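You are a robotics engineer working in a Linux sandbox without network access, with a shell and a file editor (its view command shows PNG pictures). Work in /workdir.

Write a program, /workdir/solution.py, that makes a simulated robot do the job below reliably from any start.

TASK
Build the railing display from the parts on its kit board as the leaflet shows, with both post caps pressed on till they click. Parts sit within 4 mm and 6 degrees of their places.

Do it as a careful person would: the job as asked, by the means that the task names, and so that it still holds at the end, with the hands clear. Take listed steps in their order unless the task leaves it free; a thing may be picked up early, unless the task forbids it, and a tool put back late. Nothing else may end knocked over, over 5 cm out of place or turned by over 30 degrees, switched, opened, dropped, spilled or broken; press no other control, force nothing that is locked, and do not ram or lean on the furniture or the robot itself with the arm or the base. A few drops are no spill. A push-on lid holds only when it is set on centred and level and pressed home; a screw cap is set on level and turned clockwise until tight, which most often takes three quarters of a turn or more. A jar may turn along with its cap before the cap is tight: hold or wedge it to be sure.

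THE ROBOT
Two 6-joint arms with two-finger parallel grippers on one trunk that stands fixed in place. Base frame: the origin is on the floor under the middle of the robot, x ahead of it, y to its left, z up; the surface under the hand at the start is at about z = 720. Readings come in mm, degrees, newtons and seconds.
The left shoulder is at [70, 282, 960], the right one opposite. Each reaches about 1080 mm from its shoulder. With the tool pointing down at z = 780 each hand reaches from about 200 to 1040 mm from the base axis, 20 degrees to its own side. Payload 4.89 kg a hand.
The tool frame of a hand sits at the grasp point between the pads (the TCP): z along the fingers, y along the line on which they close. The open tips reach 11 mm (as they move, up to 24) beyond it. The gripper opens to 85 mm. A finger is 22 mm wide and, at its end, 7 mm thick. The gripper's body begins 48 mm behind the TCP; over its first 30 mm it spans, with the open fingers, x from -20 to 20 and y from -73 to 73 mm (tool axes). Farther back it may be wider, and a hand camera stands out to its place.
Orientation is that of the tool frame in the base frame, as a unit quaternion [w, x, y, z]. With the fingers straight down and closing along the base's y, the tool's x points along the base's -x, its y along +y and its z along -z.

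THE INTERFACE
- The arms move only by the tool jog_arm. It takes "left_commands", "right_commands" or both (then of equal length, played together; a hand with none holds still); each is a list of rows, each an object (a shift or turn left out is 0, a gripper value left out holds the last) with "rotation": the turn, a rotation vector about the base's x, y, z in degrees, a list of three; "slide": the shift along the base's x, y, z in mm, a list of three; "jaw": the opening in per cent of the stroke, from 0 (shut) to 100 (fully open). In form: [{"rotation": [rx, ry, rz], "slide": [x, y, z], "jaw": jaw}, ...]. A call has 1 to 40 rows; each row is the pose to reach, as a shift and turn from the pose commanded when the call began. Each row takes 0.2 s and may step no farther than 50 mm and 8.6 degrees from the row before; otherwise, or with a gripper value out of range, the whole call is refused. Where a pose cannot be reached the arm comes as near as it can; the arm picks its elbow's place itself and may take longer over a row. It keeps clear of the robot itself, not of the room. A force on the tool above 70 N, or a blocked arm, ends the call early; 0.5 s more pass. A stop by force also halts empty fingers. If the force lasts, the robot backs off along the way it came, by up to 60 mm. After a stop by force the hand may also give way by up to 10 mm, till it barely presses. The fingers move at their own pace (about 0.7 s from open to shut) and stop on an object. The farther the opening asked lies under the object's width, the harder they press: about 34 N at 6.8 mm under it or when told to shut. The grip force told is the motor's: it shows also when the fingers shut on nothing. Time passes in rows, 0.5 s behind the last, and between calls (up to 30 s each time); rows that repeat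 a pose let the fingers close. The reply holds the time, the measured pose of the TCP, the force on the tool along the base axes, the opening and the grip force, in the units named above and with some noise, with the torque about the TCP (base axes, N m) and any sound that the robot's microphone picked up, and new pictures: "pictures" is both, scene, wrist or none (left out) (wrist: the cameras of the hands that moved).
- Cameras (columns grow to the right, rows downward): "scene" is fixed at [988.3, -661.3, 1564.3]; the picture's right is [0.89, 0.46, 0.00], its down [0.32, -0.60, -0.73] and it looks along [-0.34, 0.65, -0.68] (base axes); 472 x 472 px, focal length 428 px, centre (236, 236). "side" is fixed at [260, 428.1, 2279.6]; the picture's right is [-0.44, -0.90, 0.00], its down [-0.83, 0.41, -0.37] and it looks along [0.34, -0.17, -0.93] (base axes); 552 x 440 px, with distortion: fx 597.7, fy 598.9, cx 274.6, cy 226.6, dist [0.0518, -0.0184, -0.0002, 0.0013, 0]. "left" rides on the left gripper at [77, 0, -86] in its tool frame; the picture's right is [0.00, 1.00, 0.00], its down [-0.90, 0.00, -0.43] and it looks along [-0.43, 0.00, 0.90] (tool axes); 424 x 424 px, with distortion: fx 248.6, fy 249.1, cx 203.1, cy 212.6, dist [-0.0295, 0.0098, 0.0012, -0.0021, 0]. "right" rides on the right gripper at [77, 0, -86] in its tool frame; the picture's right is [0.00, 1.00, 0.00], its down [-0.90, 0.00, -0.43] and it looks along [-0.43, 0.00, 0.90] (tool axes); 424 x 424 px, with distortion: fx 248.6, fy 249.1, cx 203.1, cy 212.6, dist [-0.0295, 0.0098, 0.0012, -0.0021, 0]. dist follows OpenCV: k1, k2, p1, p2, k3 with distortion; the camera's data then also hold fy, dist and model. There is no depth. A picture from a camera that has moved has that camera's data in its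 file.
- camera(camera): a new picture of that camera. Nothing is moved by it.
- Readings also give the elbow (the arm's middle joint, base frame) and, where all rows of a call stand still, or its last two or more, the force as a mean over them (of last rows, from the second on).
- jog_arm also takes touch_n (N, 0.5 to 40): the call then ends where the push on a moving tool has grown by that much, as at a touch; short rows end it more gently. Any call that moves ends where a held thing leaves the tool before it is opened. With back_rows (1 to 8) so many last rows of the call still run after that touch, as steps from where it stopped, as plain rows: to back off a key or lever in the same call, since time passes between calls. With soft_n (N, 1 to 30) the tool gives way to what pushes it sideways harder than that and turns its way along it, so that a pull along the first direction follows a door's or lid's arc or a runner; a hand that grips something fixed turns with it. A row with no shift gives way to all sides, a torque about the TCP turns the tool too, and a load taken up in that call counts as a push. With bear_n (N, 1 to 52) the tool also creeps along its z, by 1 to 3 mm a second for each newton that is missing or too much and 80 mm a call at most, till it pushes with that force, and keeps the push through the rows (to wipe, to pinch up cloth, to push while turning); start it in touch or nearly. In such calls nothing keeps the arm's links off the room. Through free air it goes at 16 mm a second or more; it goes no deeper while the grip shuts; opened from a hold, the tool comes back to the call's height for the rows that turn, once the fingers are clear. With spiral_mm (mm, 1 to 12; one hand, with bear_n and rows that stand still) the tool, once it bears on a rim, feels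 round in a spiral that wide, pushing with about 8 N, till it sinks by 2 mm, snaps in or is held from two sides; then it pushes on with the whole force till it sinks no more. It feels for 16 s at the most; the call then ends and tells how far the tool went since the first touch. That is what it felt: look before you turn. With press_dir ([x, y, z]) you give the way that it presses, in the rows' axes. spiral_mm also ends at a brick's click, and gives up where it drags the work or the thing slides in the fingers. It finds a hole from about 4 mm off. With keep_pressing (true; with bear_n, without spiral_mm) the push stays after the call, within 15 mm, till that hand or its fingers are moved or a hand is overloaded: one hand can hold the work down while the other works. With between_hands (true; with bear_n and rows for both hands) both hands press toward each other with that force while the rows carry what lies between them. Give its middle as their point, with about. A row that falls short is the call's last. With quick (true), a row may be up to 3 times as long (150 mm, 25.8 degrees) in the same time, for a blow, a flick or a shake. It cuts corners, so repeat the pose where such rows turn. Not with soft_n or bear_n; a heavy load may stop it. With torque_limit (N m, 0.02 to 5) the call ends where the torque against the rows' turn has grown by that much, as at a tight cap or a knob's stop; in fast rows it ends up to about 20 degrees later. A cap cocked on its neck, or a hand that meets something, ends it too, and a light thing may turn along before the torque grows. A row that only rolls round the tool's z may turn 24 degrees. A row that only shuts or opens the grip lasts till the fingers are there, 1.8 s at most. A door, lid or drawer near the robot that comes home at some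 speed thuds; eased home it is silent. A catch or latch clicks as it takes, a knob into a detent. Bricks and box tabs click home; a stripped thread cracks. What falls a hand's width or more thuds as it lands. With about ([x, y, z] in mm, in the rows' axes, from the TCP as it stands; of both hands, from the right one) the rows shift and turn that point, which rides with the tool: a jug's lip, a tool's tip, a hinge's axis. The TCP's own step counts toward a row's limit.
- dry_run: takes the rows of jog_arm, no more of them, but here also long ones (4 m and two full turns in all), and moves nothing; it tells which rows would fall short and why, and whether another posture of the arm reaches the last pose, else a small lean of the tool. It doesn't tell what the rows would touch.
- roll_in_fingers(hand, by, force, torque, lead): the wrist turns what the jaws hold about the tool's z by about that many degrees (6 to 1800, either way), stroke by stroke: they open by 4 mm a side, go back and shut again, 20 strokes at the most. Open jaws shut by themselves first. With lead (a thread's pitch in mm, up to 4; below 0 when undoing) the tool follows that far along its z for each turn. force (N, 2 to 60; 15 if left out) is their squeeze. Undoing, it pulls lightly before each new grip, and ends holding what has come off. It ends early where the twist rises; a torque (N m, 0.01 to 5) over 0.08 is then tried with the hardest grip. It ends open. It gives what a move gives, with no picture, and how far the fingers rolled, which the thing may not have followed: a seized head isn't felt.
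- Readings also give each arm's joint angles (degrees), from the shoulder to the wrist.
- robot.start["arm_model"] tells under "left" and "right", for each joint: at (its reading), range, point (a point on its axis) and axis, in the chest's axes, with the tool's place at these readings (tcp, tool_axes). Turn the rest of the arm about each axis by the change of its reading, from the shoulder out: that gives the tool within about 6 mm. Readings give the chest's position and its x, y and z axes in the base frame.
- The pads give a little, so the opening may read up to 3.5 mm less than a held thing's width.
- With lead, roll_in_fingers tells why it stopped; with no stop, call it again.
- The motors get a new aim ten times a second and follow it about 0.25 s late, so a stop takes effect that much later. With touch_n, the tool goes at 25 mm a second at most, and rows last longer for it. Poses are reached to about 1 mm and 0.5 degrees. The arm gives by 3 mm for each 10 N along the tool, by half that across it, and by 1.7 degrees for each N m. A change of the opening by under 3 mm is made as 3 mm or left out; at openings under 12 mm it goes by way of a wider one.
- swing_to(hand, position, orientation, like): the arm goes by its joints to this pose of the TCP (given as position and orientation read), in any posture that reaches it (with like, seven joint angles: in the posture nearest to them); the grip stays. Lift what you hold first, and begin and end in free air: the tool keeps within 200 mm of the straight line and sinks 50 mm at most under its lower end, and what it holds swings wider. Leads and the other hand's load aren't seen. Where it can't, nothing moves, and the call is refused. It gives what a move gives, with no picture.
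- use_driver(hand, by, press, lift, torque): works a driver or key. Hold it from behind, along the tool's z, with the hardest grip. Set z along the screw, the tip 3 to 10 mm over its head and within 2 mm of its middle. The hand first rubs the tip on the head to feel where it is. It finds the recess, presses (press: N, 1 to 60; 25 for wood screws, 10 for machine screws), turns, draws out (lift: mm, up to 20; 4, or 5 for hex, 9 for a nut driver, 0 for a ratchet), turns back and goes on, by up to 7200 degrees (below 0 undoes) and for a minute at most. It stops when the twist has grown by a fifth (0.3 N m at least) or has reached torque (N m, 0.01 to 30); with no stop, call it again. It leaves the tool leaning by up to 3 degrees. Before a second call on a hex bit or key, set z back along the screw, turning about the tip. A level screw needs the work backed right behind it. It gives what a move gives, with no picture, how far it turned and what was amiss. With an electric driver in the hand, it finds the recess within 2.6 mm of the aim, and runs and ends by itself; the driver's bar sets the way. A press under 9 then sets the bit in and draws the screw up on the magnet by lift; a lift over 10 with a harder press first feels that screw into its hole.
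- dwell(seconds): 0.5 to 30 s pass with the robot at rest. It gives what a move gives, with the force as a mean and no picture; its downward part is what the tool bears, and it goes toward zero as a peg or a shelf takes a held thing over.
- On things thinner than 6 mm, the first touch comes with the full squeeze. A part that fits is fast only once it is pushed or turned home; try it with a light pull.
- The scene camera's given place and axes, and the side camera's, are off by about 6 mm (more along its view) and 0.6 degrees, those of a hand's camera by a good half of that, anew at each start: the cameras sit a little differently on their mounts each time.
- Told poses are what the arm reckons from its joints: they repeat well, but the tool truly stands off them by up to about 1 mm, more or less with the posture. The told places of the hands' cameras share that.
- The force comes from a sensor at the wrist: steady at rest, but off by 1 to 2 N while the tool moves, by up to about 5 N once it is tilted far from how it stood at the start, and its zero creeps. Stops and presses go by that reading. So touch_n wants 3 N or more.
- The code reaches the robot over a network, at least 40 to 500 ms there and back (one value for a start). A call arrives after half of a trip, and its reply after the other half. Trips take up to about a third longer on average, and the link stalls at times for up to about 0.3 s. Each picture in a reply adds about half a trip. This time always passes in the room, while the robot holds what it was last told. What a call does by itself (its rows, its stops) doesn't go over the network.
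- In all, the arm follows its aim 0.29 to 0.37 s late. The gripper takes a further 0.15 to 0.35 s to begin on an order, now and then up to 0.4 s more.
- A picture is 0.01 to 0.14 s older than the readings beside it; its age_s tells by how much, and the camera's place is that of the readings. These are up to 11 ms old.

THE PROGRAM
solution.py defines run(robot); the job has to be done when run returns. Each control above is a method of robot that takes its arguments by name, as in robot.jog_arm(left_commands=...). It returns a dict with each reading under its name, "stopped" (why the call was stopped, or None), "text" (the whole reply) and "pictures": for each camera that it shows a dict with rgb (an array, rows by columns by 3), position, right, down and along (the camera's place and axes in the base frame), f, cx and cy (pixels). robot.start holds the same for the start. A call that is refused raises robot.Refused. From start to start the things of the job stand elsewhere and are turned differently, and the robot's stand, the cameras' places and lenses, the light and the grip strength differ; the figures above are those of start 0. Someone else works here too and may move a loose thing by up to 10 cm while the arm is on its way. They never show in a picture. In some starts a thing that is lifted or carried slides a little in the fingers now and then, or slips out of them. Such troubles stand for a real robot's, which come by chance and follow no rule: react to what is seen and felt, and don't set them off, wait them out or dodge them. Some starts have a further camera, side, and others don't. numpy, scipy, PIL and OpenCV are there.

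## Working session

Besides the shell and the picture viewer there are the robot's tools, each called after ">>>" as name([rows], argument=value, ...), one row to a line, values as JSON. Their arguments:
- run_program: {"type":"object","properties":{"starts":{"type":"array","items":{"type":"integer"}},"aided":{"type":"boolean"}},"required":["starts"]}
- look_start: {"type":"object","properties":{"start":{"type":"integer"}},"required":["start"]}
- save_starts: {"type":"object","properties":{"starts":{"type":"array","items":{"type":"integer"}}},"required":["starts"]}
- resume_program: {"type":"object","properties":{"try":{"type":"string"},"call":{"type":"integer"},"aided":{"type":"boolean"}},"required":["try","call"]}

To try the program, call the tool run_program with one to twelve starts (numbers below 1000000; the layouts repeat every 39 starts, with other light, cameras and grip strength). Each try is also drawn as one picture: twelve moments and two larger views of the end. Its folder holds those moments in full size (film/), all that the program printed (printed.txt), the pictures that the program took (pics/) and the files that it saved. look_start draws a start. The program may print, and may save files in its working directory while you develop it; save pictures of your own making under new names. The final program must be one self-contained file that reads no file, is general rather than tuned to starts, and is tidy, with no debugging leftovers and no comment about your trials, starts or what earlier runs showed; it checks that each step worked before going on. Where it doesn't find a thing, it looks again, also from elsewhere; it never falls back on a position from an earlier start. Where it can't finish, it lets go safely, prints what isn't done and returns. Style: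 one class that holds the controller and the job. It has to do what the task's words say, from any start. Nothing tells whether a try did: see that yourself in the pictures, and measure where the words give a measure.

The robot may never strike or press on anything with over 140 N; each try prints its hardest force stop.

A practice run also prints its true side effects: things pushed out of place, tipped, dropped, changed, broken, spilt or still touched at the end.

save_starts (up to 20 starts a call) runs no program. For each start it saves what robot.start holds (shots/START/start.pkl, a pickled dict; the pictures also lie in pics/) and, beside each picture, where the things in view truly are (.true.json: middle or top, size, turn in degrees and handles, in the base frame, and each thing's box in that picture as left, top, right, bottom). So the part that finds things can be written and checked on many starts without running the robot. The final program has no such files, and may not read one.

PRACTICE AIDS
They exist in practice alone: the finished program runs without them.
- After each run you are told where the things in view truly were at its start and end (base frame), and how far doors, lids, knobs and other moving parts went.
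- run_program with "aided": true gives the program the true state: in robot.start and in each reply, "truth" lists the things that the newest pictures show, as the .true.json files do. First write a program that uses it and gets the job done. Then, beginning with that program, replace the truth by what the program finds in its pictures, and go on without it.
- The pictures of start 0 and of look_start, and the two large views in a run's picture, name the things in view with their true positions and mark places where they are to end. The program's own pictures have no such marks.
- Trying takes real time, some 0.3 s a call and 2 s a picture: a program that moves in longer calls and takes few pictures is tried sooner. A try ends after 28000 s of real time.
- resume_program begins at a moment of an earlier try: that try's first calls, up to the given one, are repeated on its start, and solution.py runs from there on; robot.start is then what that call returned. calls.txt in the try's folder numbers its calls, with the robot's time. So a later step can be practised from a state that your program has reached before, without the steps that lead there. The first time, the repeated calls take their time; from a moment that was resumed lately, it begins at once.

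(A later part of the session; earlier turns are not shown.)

View /workdir/v/final_039.png

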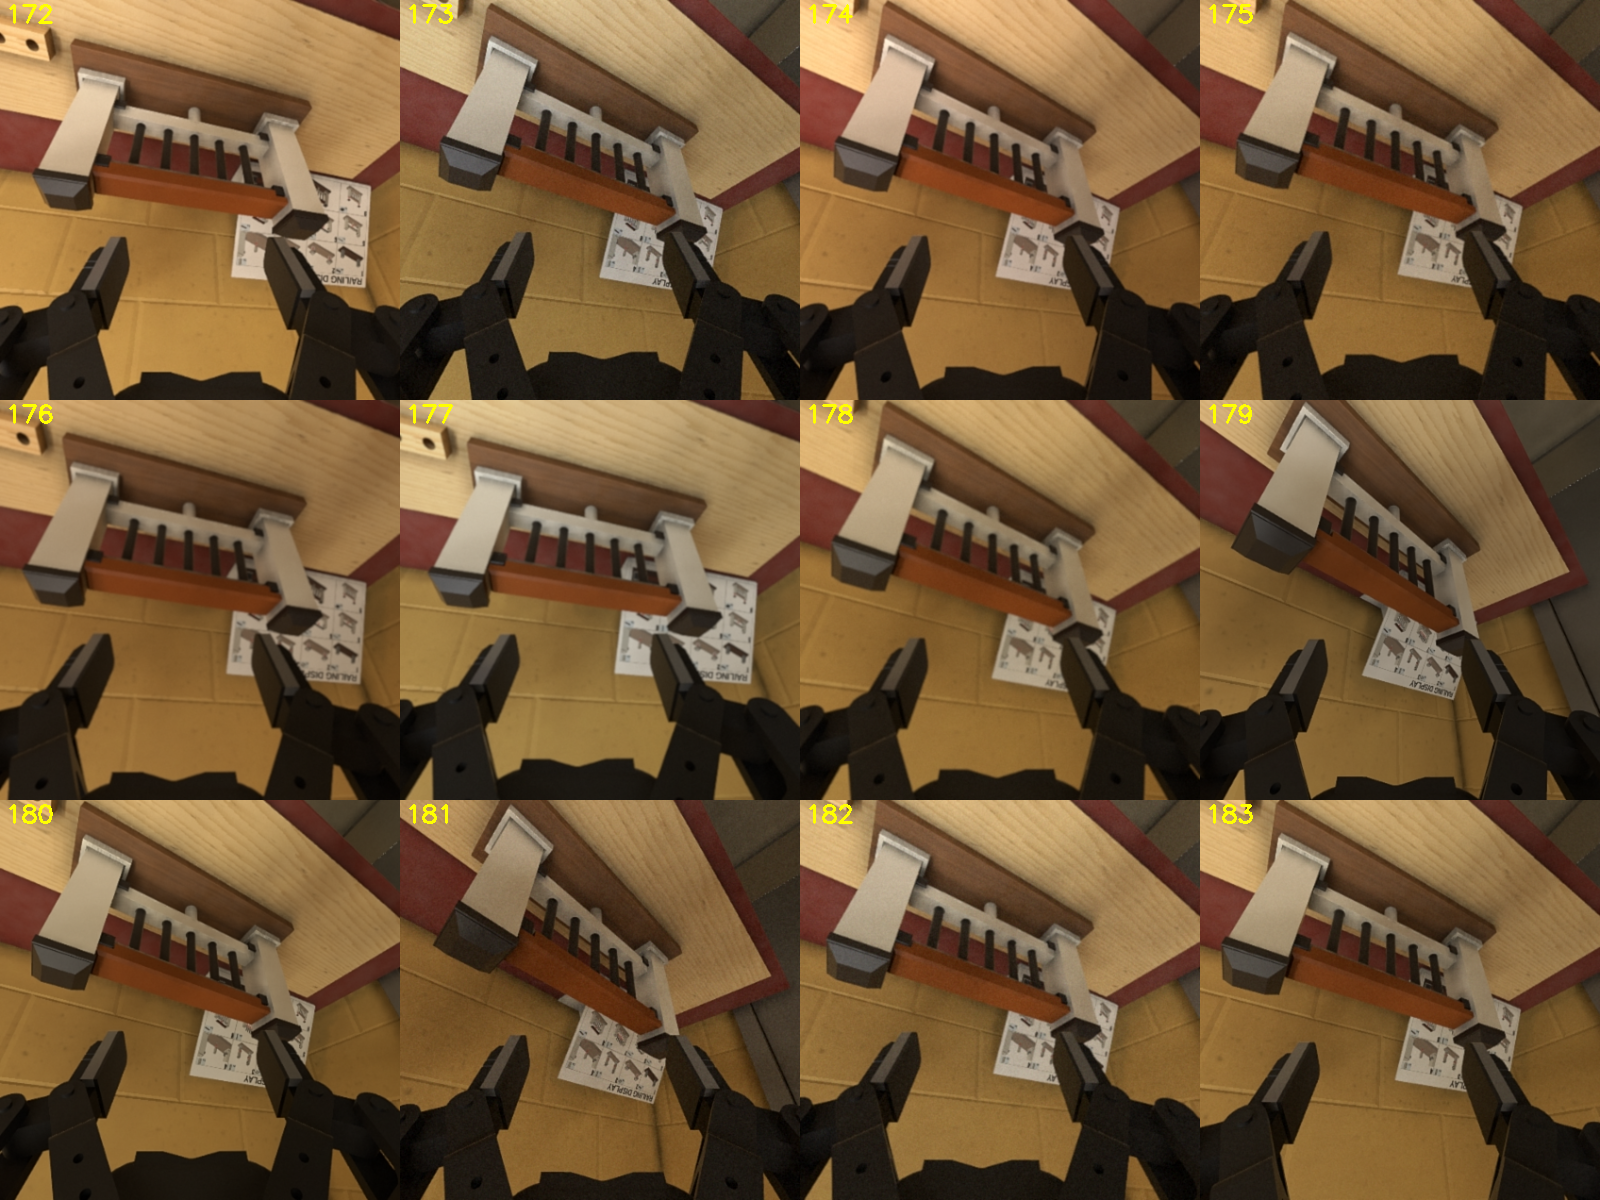

